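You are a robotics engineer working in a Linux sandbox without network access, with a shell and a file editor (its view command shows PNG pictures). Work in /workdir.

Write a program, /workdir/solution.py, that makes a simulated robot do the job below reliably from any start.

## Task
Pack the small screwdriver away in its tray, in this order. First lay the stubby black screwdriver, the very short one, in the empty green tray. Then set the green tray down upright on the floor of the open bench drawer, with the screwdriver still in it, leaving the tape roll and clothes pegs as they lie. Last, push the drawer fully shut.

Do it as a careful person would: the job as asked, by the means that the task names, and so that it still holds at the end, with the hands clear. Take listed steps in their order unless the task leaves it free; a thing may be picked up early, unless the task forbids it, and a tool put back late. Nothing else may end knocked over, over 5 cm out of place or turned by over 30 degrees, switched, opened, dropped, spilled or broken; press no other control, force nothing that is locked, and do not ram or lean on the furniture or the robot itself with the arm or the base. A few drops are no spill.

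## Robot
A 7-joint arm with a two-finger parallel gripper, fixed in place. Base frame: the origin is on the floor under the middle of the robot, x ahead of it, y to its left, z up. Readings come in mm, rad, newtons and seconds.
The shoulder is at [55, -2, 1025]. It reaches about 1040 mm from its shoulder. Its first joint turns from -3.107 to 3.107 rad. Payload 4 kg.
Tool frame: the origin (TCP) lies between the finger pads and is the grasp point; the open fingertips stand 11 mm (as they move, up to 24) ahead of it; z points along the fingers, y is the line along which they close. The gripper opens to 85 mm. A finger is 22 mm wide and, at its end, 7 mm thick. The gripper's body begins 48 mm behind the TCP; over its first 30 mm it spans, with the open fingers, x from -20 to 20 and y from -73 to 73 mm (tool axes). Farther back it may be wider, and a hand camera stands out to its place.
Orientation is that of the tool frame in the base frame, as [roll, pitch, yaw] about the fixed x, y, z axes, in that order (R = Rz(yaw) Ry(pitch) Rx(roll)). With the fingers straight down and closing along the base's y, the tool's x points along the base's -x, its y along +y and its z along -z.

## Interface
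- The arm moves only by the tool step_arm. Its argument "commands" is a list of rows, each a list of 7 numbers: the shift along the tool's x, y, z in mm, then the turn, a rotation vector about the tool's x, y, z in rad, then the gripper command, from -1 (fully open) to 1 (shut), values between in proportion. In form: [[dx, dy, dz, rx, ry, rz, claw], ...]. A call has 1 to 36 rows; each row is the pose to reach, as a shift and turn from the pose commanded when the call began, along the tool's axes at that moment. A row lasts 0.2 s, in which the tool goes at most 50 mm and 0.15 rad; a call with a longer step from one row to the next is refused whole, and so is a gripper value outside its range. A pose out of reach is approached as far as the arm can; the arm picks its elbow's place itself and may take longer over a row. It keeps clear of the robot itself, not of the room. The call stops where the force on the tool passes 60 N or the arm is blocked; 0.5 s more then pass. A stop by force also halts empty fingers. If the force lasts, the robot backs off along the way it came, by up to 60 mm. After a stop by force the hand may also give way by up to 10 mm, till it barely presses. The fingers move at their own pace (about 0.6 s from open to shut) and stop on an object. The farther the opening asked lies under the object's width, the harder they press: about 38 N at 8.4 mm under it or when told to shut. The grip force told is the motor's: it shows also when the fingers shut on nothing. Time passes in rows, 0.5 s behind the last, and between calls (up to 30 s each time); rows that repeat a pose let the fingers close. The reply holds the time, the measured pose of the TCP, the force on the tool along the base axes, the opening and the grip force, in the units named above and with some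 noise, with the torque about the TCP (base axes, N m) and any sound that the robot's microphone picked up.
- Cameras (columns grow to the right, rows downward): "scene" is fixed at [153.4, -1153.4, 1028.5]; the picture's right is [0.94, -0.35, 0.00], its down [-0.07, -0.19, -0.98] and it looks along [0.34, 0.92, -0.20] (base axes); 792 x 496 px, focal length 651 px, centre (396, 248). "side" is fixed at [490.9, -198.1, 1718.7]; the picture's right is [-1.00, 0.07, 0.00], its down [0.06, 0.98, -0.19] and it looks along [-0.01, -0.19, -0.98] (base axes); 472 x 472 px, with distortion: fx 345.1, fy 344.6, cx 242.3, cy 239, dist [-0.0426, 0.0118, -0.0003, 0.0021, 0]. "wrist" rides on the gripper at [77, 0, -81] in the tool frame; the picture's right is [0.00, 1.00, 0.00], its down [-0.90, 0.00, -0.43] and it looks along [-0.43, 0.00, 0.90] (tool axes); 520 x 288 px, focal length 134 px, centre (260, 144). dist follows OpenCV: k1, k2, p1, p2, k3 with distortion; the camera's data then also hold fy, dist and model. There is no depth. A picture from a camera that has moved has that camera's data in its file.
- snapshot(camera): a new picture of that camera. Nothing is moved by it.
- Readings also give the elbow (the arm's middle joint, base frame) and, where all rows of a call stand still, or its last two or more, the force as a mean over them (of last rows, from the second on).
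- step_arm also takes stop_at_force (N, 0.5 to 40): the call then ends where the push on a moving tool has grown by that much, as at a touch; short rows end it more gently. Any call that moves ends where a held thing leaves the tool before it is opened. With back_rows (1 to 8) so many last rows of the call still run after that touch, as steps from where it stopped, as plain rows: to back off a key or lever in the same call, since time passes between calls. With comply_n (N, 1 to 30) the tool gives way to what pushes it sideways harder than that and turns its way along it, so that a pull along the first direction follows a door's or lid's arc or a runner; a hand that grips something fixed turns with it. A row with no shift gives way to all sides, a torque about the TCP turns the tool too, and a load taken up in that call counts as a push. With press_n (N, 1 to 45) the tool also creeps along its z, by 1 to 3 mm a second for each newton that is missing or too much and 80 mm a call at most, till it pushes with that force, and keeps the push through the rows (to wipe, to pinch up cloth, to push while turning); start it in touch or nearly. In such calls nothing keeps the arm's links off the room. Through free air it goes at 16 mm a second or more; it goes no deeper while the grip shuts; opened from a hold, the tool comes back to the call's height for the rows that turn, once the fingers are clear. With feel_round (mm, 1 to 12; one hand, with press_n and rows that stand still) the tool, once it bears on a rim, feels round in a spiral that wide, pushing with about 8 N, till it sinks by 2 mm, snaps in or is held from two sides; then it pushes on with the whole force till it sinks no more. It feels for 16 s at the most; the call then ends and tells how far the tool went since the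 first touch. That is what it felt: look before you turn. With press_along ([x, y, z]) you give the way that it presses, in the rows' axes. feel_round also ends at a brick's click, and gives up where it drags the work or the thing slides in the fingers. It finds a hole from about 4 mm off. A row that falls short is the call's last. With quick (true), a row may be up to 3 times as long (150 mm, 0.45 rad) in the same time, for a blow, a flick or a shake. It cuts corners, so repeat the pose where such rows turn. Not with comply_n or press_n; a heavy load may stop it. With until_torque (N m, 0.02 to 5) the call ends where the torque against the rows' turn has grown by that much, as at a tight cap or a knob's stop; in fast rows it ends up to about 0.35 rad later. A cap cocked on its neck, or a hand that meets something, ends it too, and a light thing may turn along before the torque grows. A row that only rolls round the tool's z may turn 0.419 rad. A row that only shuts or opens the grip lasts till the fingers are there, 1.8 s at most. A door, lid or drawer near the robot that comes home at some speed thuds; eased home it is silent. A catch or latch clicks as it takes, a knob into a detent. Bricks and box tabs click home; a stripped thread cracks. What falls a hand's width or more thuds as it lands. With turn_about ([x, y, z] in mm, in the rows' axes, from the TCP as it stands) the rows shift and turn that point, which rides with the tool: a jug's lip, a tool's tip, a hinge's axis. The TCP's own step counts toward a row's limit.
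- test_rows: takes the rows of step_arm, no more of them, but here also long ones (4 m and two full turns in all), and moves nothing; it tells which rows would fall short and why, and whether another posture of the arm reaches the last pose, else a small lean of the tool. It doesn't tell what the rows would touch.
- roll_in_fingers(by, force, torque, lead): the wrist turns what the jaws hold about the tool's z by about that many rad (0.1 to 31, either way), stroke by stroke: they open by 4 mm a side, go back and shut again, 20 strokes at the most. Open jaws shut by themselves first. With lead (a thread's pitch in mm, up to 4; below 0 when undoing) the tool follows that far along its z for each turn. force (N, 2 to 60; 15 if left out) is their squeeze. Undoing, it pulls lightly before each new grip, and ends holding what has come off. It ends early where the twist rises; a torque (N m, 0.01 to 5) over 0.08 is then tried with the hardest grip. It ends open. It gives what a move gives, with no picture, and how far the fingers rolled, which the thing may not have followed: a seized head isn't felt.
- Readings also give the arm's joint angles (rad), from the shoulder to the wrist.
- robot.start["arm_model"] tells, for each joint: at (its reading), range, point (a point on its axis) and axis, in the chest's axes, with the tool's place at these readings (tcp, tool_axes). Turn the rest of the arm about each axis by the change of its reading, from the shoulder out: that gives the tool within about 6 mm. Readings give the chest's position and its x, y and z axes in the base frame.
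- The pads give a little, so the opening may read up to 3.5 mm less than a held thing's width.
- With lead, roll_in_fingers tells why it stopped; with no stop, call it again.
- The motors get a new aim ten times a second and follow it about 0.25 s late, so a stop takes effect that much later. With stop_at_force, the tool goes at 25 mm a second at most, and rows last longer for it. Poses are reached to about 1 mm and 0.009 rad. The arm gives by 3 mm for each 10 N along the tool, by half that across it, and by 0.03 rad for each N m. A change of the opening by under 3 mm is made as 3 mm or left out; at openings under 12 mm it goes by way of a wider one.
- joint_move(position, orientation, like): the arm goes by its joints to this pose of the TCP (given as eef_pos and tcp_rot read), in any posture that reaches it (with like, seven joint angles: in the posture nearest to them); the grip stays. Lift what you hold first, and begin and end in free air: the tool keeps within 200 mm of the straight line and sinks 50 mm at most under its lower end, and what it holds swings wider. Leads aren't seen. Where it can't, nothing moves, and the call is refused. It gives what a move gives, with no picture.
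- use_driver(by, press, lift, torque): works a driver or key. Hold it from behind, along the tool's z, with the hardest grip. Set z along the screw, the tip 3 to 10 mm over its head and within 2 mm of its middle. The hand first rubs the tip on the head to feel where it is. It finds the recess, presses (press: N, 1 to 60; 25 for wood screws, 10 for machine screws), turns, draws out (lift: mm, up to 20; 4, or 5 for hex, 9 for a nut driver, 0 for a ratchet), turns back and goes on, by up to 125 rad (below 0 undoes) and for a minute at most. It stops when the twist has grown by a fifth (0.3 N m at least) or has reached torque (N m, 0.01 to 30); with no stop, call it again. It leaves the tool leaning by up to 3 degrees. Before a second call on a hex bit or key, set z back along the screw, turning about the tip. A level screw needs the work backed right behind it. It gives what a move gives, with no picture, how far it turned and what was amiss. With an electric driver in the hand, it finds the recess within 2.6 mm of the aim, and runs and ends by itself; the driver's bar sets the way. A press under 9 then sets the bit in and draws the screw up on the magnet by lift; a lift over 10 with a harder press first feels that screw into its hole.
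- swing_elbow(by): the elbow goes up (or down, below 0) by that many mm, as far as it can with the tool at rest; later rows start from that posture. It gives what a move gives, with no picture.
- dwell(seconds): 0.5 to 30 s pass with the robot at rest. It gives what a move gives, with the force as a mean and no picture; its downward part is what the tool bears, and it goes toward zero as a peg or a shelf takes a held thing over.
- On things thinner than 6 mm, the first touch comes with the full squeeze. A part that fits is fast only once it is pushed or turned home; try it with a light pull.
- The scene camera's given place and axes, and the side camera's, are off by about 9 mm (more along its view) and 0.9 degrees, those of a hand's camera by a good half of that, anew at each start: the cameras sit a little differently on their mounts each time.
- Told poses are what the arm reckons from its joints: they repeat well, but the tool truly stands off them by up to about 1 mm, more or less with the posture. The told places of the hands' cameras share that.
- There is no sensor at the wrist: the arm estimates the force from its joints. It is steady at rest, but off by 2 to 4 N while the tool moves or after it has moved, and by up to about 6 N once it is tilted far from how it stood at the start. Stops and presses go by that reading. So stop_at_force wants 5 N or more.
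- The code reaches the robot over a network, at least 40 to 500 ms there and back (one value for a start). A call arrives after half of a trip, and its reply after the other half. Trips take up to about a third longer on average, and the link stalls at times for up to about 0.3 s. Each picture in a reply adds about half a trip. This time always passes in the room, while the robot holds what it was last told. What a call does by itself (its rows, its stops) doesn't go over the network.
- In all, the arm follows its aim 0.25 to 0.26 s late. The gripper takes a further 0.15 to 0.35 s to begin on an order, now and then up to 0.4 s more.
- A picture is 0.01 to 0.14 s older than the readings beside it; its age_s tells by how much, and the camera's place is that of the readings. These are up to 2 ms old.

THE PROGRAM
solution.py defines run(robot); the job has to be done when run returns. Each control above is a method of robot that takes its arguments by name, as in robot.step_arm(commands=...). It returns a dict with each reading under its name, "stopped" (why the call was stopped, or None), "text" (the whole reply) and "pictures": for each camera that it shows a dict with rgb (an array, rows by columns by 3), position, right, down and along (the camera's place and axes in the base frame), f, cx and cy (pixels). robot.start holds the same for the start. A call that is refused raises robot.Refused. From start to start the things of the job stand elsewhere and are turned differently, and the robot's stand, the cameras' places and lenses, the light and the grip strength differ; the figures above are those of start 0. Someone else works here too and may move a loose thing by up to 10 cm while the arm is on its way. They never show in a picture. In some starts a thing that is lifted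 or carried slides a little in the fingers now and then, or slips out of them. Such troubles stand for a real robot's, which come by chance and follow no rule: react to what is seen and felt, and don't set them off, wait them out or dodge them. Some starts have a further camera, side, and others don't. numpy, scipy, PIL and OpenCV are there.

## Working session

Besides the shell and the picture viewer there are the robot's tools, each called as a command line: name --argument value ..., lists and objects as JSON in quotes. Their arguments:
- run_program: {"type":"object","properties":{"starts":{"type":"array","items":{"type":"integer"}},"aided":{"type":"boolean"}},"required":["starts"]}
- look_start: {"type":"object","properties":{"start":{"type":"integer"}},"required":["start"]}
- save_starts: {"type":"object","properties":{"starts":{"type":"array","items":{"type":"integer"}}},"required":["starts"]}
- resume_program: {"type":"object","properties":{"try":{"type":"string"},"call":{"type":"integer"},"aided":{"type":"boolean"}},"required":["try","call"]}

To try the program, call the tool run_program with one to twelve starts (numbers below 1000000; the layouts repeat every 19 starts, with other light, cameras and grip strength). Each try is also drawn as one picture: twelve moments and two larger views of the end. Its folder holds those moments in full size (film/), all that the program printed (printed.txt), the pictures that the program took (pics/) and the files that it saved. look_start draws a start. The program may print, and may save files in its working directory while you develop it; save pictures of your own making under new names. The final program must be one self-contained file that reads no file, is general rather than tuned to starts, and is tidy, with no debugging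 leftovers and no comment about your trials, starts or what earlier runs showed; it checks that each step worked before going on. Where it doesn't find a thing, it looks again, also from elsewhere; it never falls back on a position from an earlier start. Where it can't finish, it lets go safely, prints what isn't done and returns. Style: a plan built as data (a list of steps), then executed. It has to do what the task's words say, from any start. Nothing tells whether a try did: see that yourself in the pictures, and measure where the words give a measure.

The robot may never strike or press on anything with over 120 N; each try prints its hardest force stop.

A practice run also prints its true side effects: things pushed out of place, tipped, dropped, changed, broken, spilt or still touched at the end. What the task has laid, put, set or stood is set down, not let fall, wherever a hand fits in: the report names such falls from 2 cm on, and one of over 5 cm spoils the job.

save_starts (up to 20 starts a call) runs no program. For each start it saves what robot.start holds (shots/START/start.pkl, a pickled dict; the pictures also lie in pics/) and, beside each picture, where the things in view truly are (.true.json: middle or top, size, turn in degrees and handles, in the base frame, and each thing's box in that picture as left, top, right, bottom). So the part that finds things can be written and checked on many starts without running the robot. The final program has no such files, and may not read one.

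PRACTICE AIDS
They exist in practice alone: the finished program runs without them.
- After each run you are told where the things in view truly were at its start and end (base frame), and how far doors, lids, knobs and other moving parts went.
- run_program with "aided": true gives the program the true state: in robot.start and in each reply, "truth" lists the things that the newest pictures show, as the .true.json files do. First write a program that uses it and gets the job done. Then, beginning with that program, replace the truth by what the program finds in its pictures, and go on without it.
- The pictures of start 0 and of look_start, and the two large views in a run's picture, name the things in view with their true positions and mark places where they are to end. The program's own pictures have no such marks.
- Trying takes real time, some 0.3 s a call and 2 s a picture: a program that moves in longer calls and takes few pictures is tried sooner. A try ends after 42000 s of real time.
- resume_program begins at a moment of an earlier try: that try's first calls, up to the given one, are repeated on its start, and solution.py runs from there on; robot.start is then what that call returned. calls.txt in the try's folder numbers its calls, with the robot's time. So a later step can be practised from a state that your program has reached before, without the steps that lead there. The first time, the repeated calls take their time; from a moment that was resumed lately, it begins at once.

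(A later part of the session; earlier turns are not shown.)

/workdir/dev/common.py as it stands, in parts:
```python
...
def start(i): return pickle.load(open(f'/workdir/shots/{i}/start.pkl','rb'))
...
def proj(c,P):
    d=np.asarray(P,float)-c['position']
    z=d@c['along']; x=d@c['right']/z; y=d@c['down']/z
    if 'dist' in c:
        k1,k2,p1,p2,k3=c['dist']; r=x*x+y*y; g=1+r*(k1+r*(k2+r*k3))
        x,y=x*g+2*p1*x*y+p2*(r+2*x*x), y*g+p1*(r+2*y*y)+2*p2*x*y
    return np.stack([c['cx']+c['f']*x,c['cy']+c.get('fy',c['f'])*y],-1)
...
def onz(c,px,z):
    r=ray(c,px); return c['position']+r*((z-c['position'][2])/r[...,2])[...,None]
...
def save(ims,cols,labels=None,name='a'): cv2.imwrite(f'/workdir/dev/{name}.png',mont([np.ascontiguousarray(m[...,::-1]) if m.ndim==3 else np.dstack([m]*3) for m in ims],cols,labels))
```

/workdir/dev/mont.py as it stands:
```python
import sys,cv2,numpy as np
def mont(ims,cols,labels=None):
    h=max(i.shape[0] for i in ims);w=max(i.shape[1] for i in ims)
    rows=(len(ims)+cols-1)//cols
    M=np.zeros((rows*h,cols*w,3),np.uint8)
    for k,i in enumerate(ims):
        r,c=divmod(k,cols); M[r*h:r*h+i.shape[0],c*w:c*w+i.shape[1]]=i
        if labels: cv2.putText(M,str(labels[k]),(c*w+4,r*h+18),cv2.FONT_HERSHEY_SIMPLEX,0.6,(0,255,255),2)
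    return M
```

View /workdir/runs/007_start44/film.png

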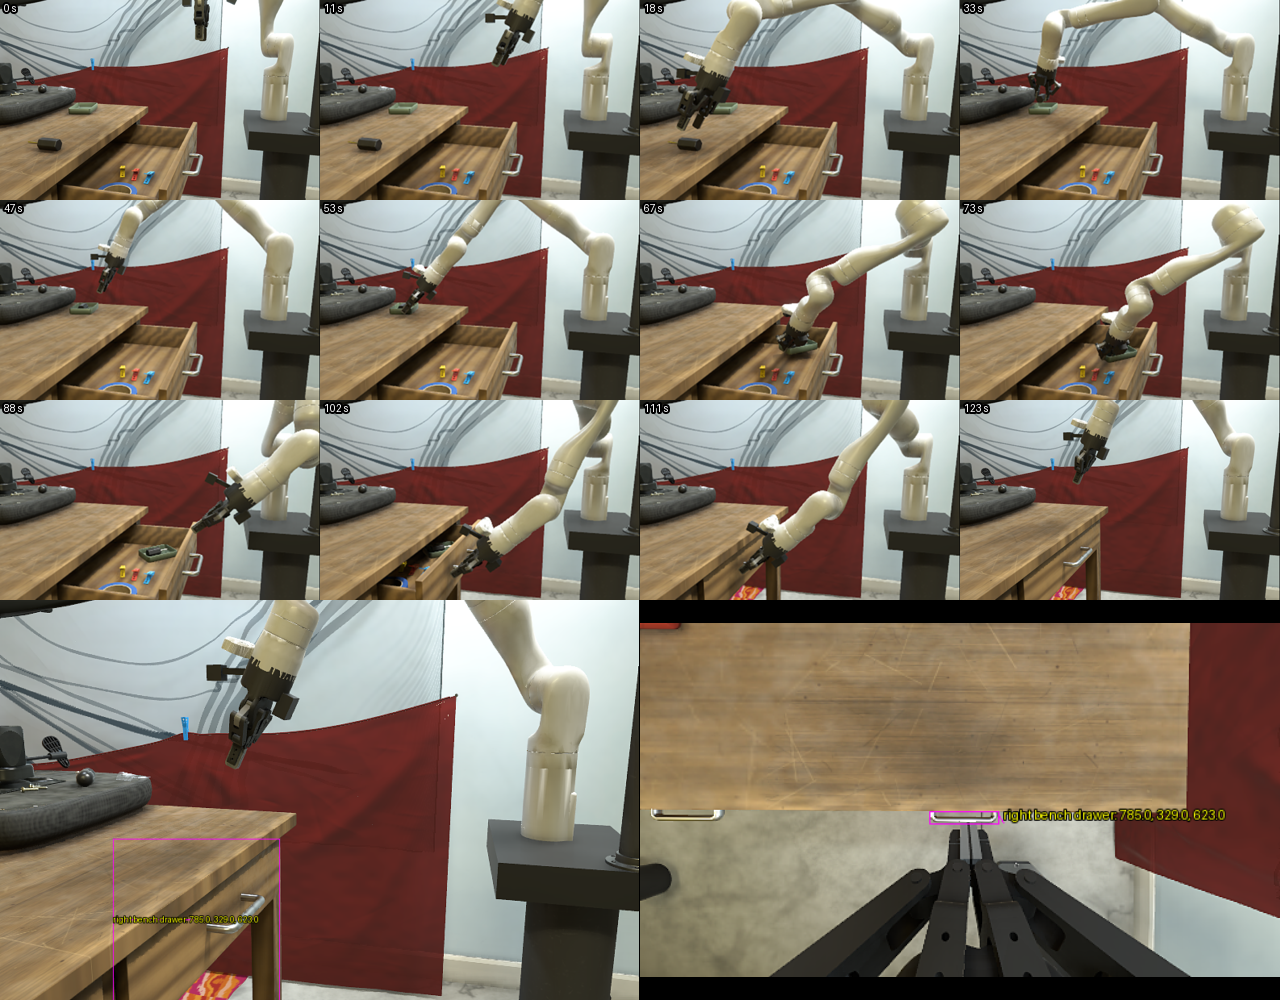

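```bash
cd /workdir && cut -c1-200 runs/007_start44/log.txt | sed -n 14,62p; cat runs/007_start44/calls.txt | head -5; ls runs/007_start44/film runs/007_start44/pics | head -30
```

```text
   edge 235.0 0.67 cam [ 280.9   66.4 1085.1]
   sight green tray [824.9 119.2 750.  -77.7] 0.94 1.00
   in tray [805.4  89.8 767.5 103.7] 0.14 1.00 True
   sight screwdriver [684.7 549.3 764.5   0.7] 0.89 1.00
   obstacles 85 7 
   obstacles 26 6 [([190.0, 440.0], [38.0, 8.0]), ([194.0, 266.0], [40.0, 12.0]), ([168.0, 276.0], [34.0, 10.0]), ([133.0, 278.0], [45.0, 17.0]), ([126.0, 438.0], [64.0, 52.0]), ([84.0, 286.0], [44.0,
STEP pick up the screwdriver cpu 2.3
   plan_driver_pick [676.  545.3 782.8  -4.8] 4.33
     t17.6 n9 at [675.9 545.1 824.1] err [-0.1 -0.2 -0.7] F [-0.4, -1.9, 0.1] w 58.1 q [ 0.8  1.2  0.1  0.7  0.   0.8 -0.9]   
   LOOK 3 [('stubby ', [682.0, 550.0, 765.0], -90.0, 90), ('green p', [825.0, 122.0, 762.0], -77.0, 0)]
   in tray [793.9 129.1 767.5 -77.7] 0.00 0.00 True
   sight screwdriver [682.4 549.6 764.5  -1.2] 0.84 1.00
     t19.7 n1 at [673.6 546.  826.1] err [0.  0.1 1.3] F [-0.5, 0.2, -0.8] w 58.1 q [ 0.8  1.2  0.2  0.7  0.   0.8 -0.9]   
     t22.1 n9 at [673.  546.2 781.7] err [-0.6  0.3 -1.1] F [0.2, -0.2, -0.1] w 58.1 q [ 0.8  1.2  0.2  0.7  0.   0.8 -0.9] {'stop_at_force': 8.0}  
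   LOOK 4 [('stubby ', [682.0, 550.0, 765.0], -90.0, 90), ('green p', [825.0, 122.0, 762.0], -77.0, 0)]
   in tray [793.9 129.1 767.5 -77.7] 0.00 0.00 True
   sight screwdriver [681.8 549.7 764.5  -1.3] 0.82 1.00
     t24.9 n3 at [672.9 546.6 782.3] err [-0.1  0.4  0.6] F [0.0, -0.5, -0.2] w 33.1 q [ 0.8  1.2  0.2  0.7  0.   0.8 -0.9]   
     t26.7 n6 at [673.7 545.4 825.3] err [ 0.1 -0.5  0.5] F [1.7, -2.4, -2.3] w 33.1 q [ 0.8  1.2  0.2  0.7  0.   0.8 -0.9]   
STEP lay the screwdriver in the tray cpu 4.7
     t32.7 n27 at [814.3 146.8 826.8] err [ 1.8  0.9 -1.9] F [0.3, 0.4, -0.4] w 32.4 q [ 0.6  1.2  0.6  0.8 -0.1  1.  -1.8]   
   LOOK 5 [('stubby ', [823.0, 139.0, 809.0], -166.0, 90), ('green p', [825.0, 122.0, 762.0], -77.0, 0)]
   sight green tray [824.3 121.8 750.  102.8] 1.00 0.59
     t33.8 n1 at [811.8 148.5 829.2] err [0.1 0.1 0.5] F [-0.4, -2.9, -1.0] w 32.4 q [ 0.6  1.2  0.6  0.8 -0.1  1.  -1.8]   
     t35.8 n7 at [811.7 148.6 794.2] err [ 0.   0.2 -0.5] F [-1.5, -0.1, 0.6] w 32.4 q [ 0.6  1.2  0.6  0.8 -0.1  0.9 -1.8] {'stop_at_force': 8.0}  
     t39.1 n13 at [812.  148.2 785.8] err [ 0.3 -0.2  7.1] F [-0.9, 0.1, 1.1] w 31.7 q [ 0.6  1.2  0.6  0.8 -0.1  0.9 -1.8] {'stop_at_force': 6} stopped in row 13: the force on the tool changed by as 
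     t40.7 n3 at [812.1 148.1 786.3] err [ 0.1 -0.1  0.5] F [-0.6, -0.3, 1.7] w 44.4 q [ 0.6  1.2  0.6  0.8 -0.1  0.9 -1.8]   
     t42.0 n3 at [811.7 147.9 814.2] err [-0.4 -0.2 -0.8] F [-0.6, -0.3, -1.0] w 44.4 q [ 0.6  1.2  0.6  0.8 -0.1  0.9 -1.8]   
  > find
     t46.6 n20 at [740.7 108.1 853.8] err [ 0.3 -0.3 -0.2] F [0.1, -0.1, -0.5] w 44.4 q [ 0.1  0.8 -0.1  1.4  0.2  0.5 -0.1]   
   LOOK 6 [('stubby ', [818.0, 140.0, 769.0], -166.0, 90), ('green p', [821.0, 121.0, 762.0], -77.0, 0)]
   sight green tray [820.3 121.3 750.  -77.7] 1.00 1.00
   in tray [817.9 139.9 767.5 -76.9] 0.85 1.00 True
STEP pick up the tray cpu 6.0
   plan_tray_pick [776.3 176.6 781.6  12.3] 9.57
     t49.6 n4 at [776.5 176.6 824.1] err [ 0.2 -0.   0.5] F [0.1, -1.9, -0.9] w 22.3 q [ 0.3  0.9  0.   1.5  0.2  0.  -0.3]   
   LOOK 7 [('stubby ', [818.0, 140.0, 769.0], -166.0, 90), ('green p', [821.0, 121.0, 762.0], -77.0, 0)]
   sight green tray [820.3 122.5 750.  102.7] 1.00 0.80
     t50.9 n1 at [776.  177.4 823.7] err [ 0.1 -0.2  0.1] F [0.2, -2.3, -1.1] w 22.3 q [ 0.2  0.9  0.   1.5  0.2  0.  -0.2]   
     t53.2 n9 at [775.8 178.1 781.3] err [-0.1  0.5 -0.3] F [-0.1, -2.6, 1.6] w 22.3 q [ 0.3  1.   0.   1.5  0.2 -0.  -0.2] {'stop_at_force': 8.0}  
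   LOOK 8 [('stubby ', [818.0, 140.0, 769.0], -167.0, 90), ('green p', [821.0, 121.0, 762.0], -77.0, 0)]
   sight green tray [820.  122.3 750.  -77.1] 1.00 0.83
     t55.2 n3 at [775.9 178.4 781.3] err [0.1 0.3 0. ] F [1.2, -4.2, 1.7] w 2.9 q [ 0.3  1.   0.   1.5  0.2 -0.  -0.3]   
     t56.4 n3 at [775.2 176.9 801.8] err [-0.7 -0.7  0.2] F [0.3, -1.9, -1.3] w 3.1 q [ 0.3  0.9  0.   1.5  0.2  0.  -0.2]   
STEP set the tray down in the drawer cpu 6.9
   LOOK 9 [('stubby ', [817.0, 141.0, 789.0], -167.0, 90), ('green p', [820.0, 122.0, 782.0], -77.0, 1)]
   held [818.9 122.5 767.8 -77. ] 1.00 0.74 off 2.4
     t60.8 n17 at [514.3 231.7 801.7] err [0.8 1.4 0.1] F [-1.4, -1.3, -0.2] w 3.1 q [ 1.5  1.2  1.1  1.7 -0.4  0.7 -1.2]   
     t67.1 n29 at [513.  229.4 661.6] err [-0.5 -0.9 -0. ] F [-0.3, -0.6, 1.0] w 3.1 q [ 1.4  1.4  1.   1.7 -0.6  0.5 -1.3] {'stop_at_force': 8.0}  
1 5.2 s step_arm
2 7.0 s step_arm
3 7.1 s snapshot
4 10.6 s step_arm
5 10.7 s snapshot
runs/007_start44/film:
00_0s.png
01_11s.png
02_18s.png
03_33s.png
04_47s.png
05_53s.png
06_67s.png
07_73s.png
08_88s.png
09_102s.png
10_111s.png
11_123s.png

runs/007_start44/pics:
000_scene.json
000_scene.png
000_side.json
000_side.png
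000_wrist.json
000_wrist.png
004_wrist.json
004_wrist.png
007_wrist.json
007_wrist.png
009_wrist.json
009_wrist.png
012_wrist.json
012_wrist.png
015_wrist.json
```

```bash
cd /workdir/dev && cat > t_pole.py <<'E'
from common import *
ims=[]
for i in (0,1,2,6,11,18):
    s=start(i); c=s['pictures']['scene']; im=c['rgb'].copy()
    for P in [(60,0,741),(-100,0,741),(-150,0,741),(-200,0,741),(-150,0,1025),(-150,0,1200)]:
        u=proj(c,P); cv2.circle(im,tuple(np.round(u).astype(int).tolist()),3,(255,0,255),-1)
    ims.append(im)
save(ims,2,['0','1','2','6','11','18'])
E
python3 t_pole.py; cat ../runs/00[67]*/log.txt | grep -o " q \[[^]]*\]" | tr -d 'q[]' | python3 -c "
import sys,numpy as np
q=np.loadtxt(sys.stdin); print(q.min(0),q.max(0))"
```

```text
[-2.2 -0.  -1.3  0.6 -2.3 -0.9 -2.7] [1.7 1.6 1.2 2.3 1.3 1.2 2.9]
```

View /workdir/dev/a.png

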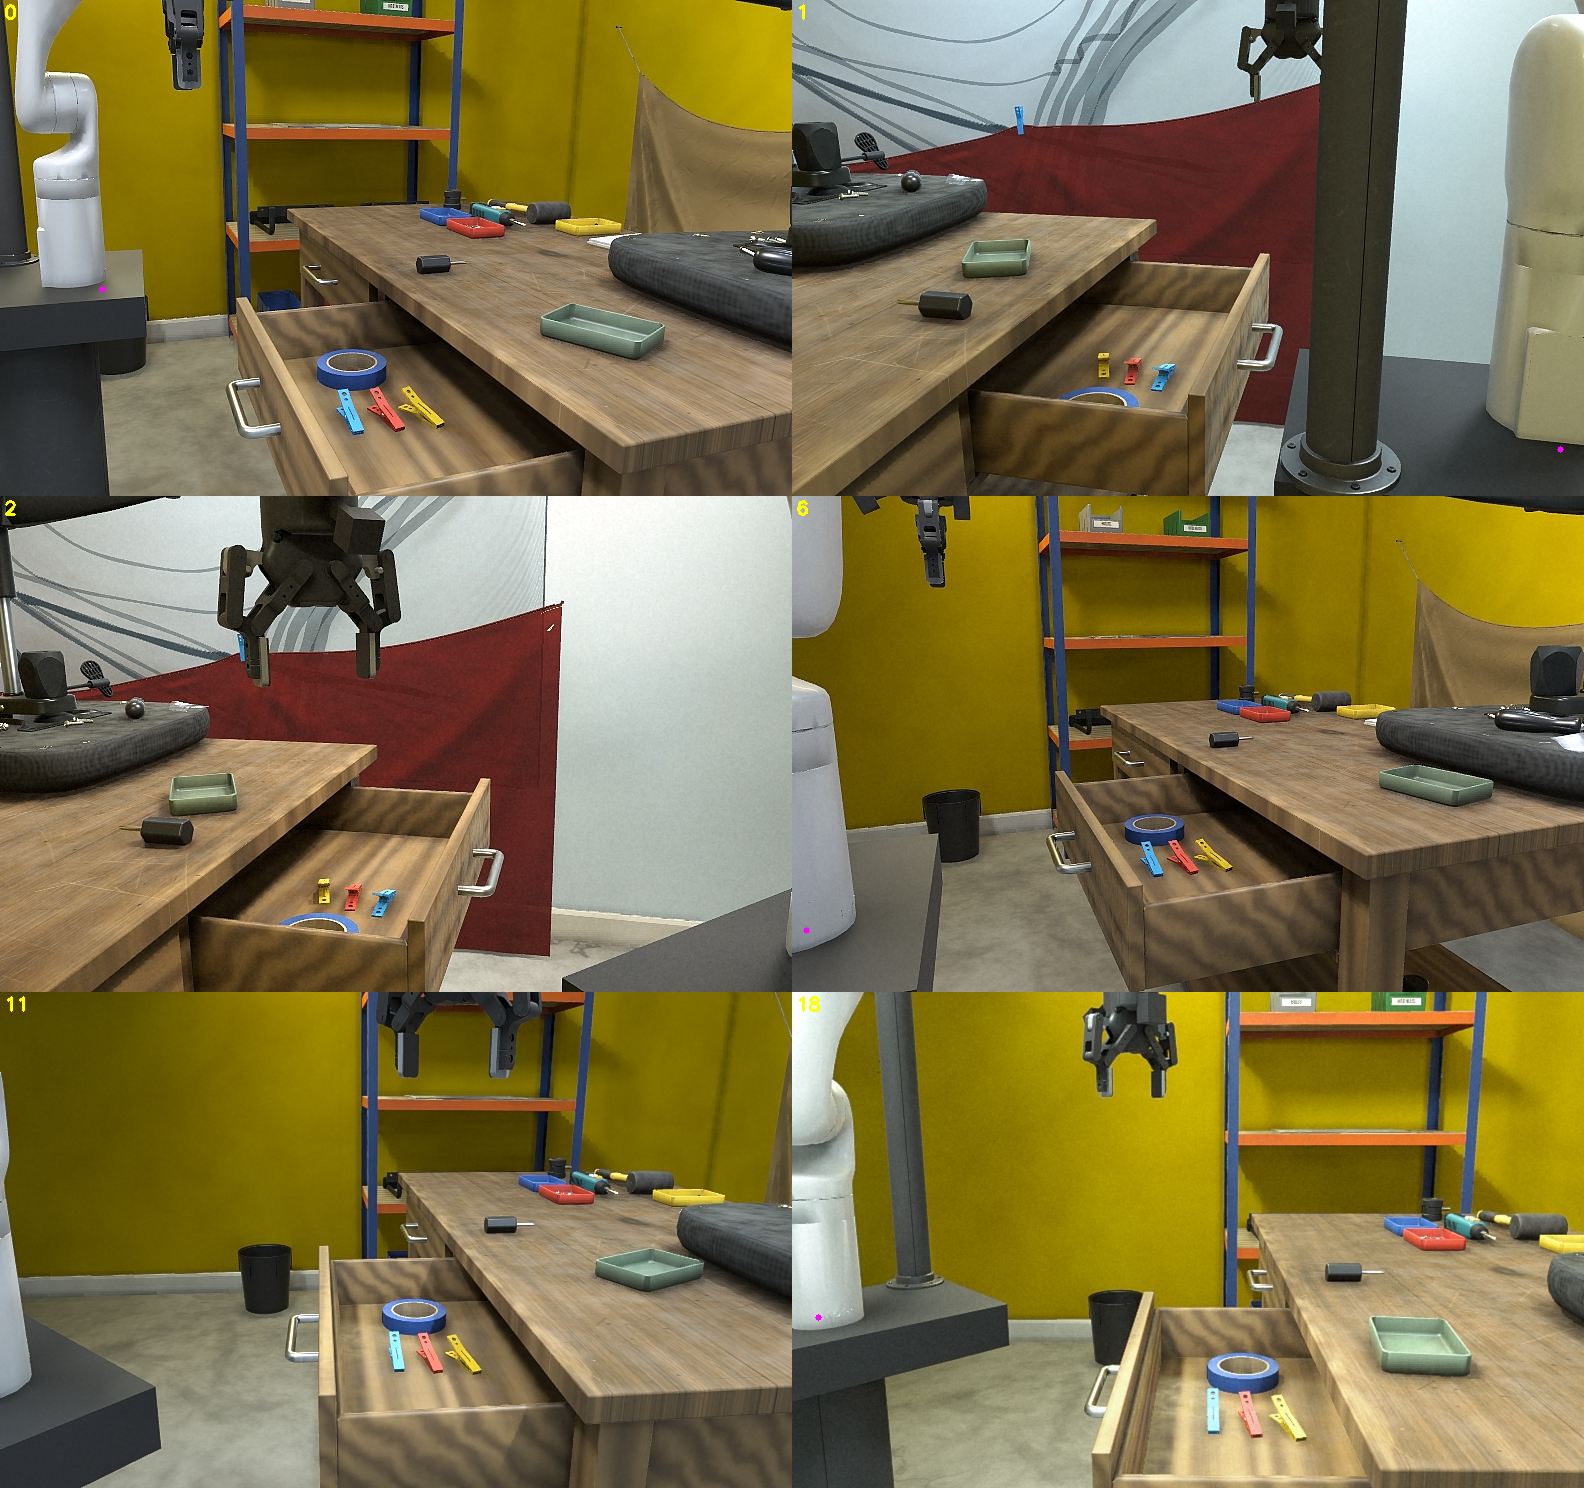

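```bash
cd /workdir/dev && cat > t_pole.py <<'E'
from common import *
for i,px in ((0,(8,262)),(1,(548,470)),(18,(915-792,1282-992))):
    s=start(i); c=s['pictures']['scene']; print(i,onz(c,px,741),'joint0',np.array(s['arm_model']['point'][0])+s['chest position'],'side' in s['pictures'] and s['pictures']['side']['position'])
for i in range(38):
    s=start(i); print(i,np.array(s['arm_model']['point'][0])+s['chest position'],'side' in s['pictures'] and s['pictures']['side']['position'], s['pictures']['scene']['position'])
ims=[cv2.resize(start(i)['pictures']['scene']['rgb'],None,fx=0.5,fy=0.5,interpolation=cv2.INTER_AREA) for i in (7,9,13,20,26,28,32,3,4,5,8,10,12,14,15,16)]
save(ims,4,[str(i) for i in (7,9,13,20,26,28,32,3,4,5,8,10,12,14,15,16)])
E
python3 t_pole.py
```

```text
0 [-127.6  286.3  741. ] joint0 [ 60.   -0.1 896.5] [ 490.9 -198.1 1718.7]
1 [-14.7 176.8 741. ] joint0 [ 59.9  -0.2 896.3] [ 159.1  141.2 1663.7]
18 [-38.9 174.9 741. ] joint0 [ 60.   -0.1 896.4] [ 377.9  661.  1637.2]
0 [ 60.   -0.1 896.5] [ 490.9 -198.1 1718.7] [  153.4 -1153.4  1028.5]
1 [ 59.9  -0.2 896.3] [ 159.1  141.2 1663.7] [-505.8  182.1 1031. ]
2 [ 59.9  -0.1 896.4] [ 256.1   50.6 1676. ] [-197.9  567.9 1024.2]
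3 [ 60.2   0.  896.1] [ 901.9  248.5 1657.5] [ 855.7 -722.5 1133.5]
4 [ 60.   -0.1 896.4] [ 804.9   49.4 1722.1] [1140.7 -502.9 1036.7]
5 [ 60.    0.1 896.4] [ 633.   266.4 1705.3] [-315.4  910.5 1208.6]
6 [ 60.   -0.2 896.6] [ 336.4  101.8 1714.1] [ 200.3 -553.2  986.6]
7 [ 60.    0.  896.3] [ 456.8  213.7 1660.2] [1062.6 -401.8 1315.3]
8 [ 60.1   0.  896.4] [ 474.4  224.  1679.4] [ 312.3 -712.6 1170.7]
9 [ 60.   -0.1 896.4] [ 406.3  280.3 1709.3] [1169.5  351.6 1144.2]
10 [ 59.9  -0.2 896.3] [ 711.2    9.9 1719. ] [-196.2  486.8  963.8]
11 [ 60.    0.1 896.5] [ 399.5 -123.4 1677. ] [-112.7 -624.1 1019.6]
12 [ 60.    0.  896.4] [ 493.8  -40.5 1717.4] [-280.8  455.2 1105.4]
13 [ 60.   -0.1 896.5] [ 315.7  713.2 1700.6] [-587.3  127.1 1076.1]
14 [ 60.1  -0.2 896.4] [ 232.3  318.2 1656.4] [1209.4 -356.  1124.9]
15 [ 60.1  -0.1 896.3] [ 586.6  350.8 1678.2] [  45.   788.4 1004.7]
16 [ 59.9  -0.1 896.4] [ 496.3 -203.2 1693.6] [ -28.1 -944.6 1104.9]
17 [ 60.    0.1 896.5] [ 706.8  -50.5 1681.7] [-166.   513.9 1093.2]
18 [ 60.   -0.1 896.4] [ 377.9  661.  1637.2] [1048.8 -259.8 1015.8]
19 [ 60.1   0.  896.4] [ 510.5 -551.5 1694.2] [  512.9 -1171.8  1083.4]
20 [ 60.2   0.  896.4] [ 457.4  225.  1691.2] [1034.1  -21.9 1149.1]
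21 [ 60.    0.1 896.5] [ 815.   -51.  1667.8] [-411.3  736.3 1184. ]
22 [ 59.9  -0.1 896.6] [ 874.8  -90.6 1667.5] [-359.6  759.6 1196.3]
23 [ 60.    0.  896.4] [ 426.5  212.4 1747.4] [1073.  -514.5 1186.5]
24 [ 59.7   0.1 896.5] [ 530.3  263.9 1712.1] [1199.3 -477.2 1053.2]
25 [ 60.1   0.1 896.4] [ 496.2  369.4 1736.1] [ 117.8 1096.1  968.1]
26 [ 60.2   0.1 896.3] [ 164.9  337.3 2034. ] [1029.2   51.3 1159.8]
27 [ 60.   -0.1 896.3] [ 567.2  -10.  1732.9] [ 667.5 -752.3 1162.7]
28 [ 60.   -0.1 896.4] [ 162.1  451.5 1714.1] [ 742.1 -271.3 1138.9]
29 [ 60.1   0.  896.3] [ 856.2  -24.9 1680.4] [-30.7 683.1 995. ]
30 [ 59.9  -0.1 896.3] [ 642.2  156.  1652.9] [674.4 727.9 975.9]
31 [ 60.1  -0.1 896.4] [ 563.8 -220.8 1671.7] [-206.8  518.2 1189.1]
32 [ 60.    0.  896.5] [ 540.4  358.9 1704. ] [-513.1  153.4 1038.5]
33 [ 59.9  -0.2 896.2] [ 363.7  -40.6 1706.6] [1228.2 -334.6 1110.3]
34 [ 60.   -0.1 896.4] [ 606.6   73.3 1757.1] [1222.  -416.8 1085.4]
35 [ 60.2   0.  896.4] [ 310.8 -426.8 1674. ] [-248.1 -662.2 1145.2]
36 [ 59.9   0.  896.3] [ 623.5  -50.4 1685.9] [ -52.2  674.5 1014.8]
37 [ 60.1  -0.1 896.6] [ 642.3  439.8 1670. ] [ 875.3 -366.3 1139.6]
```

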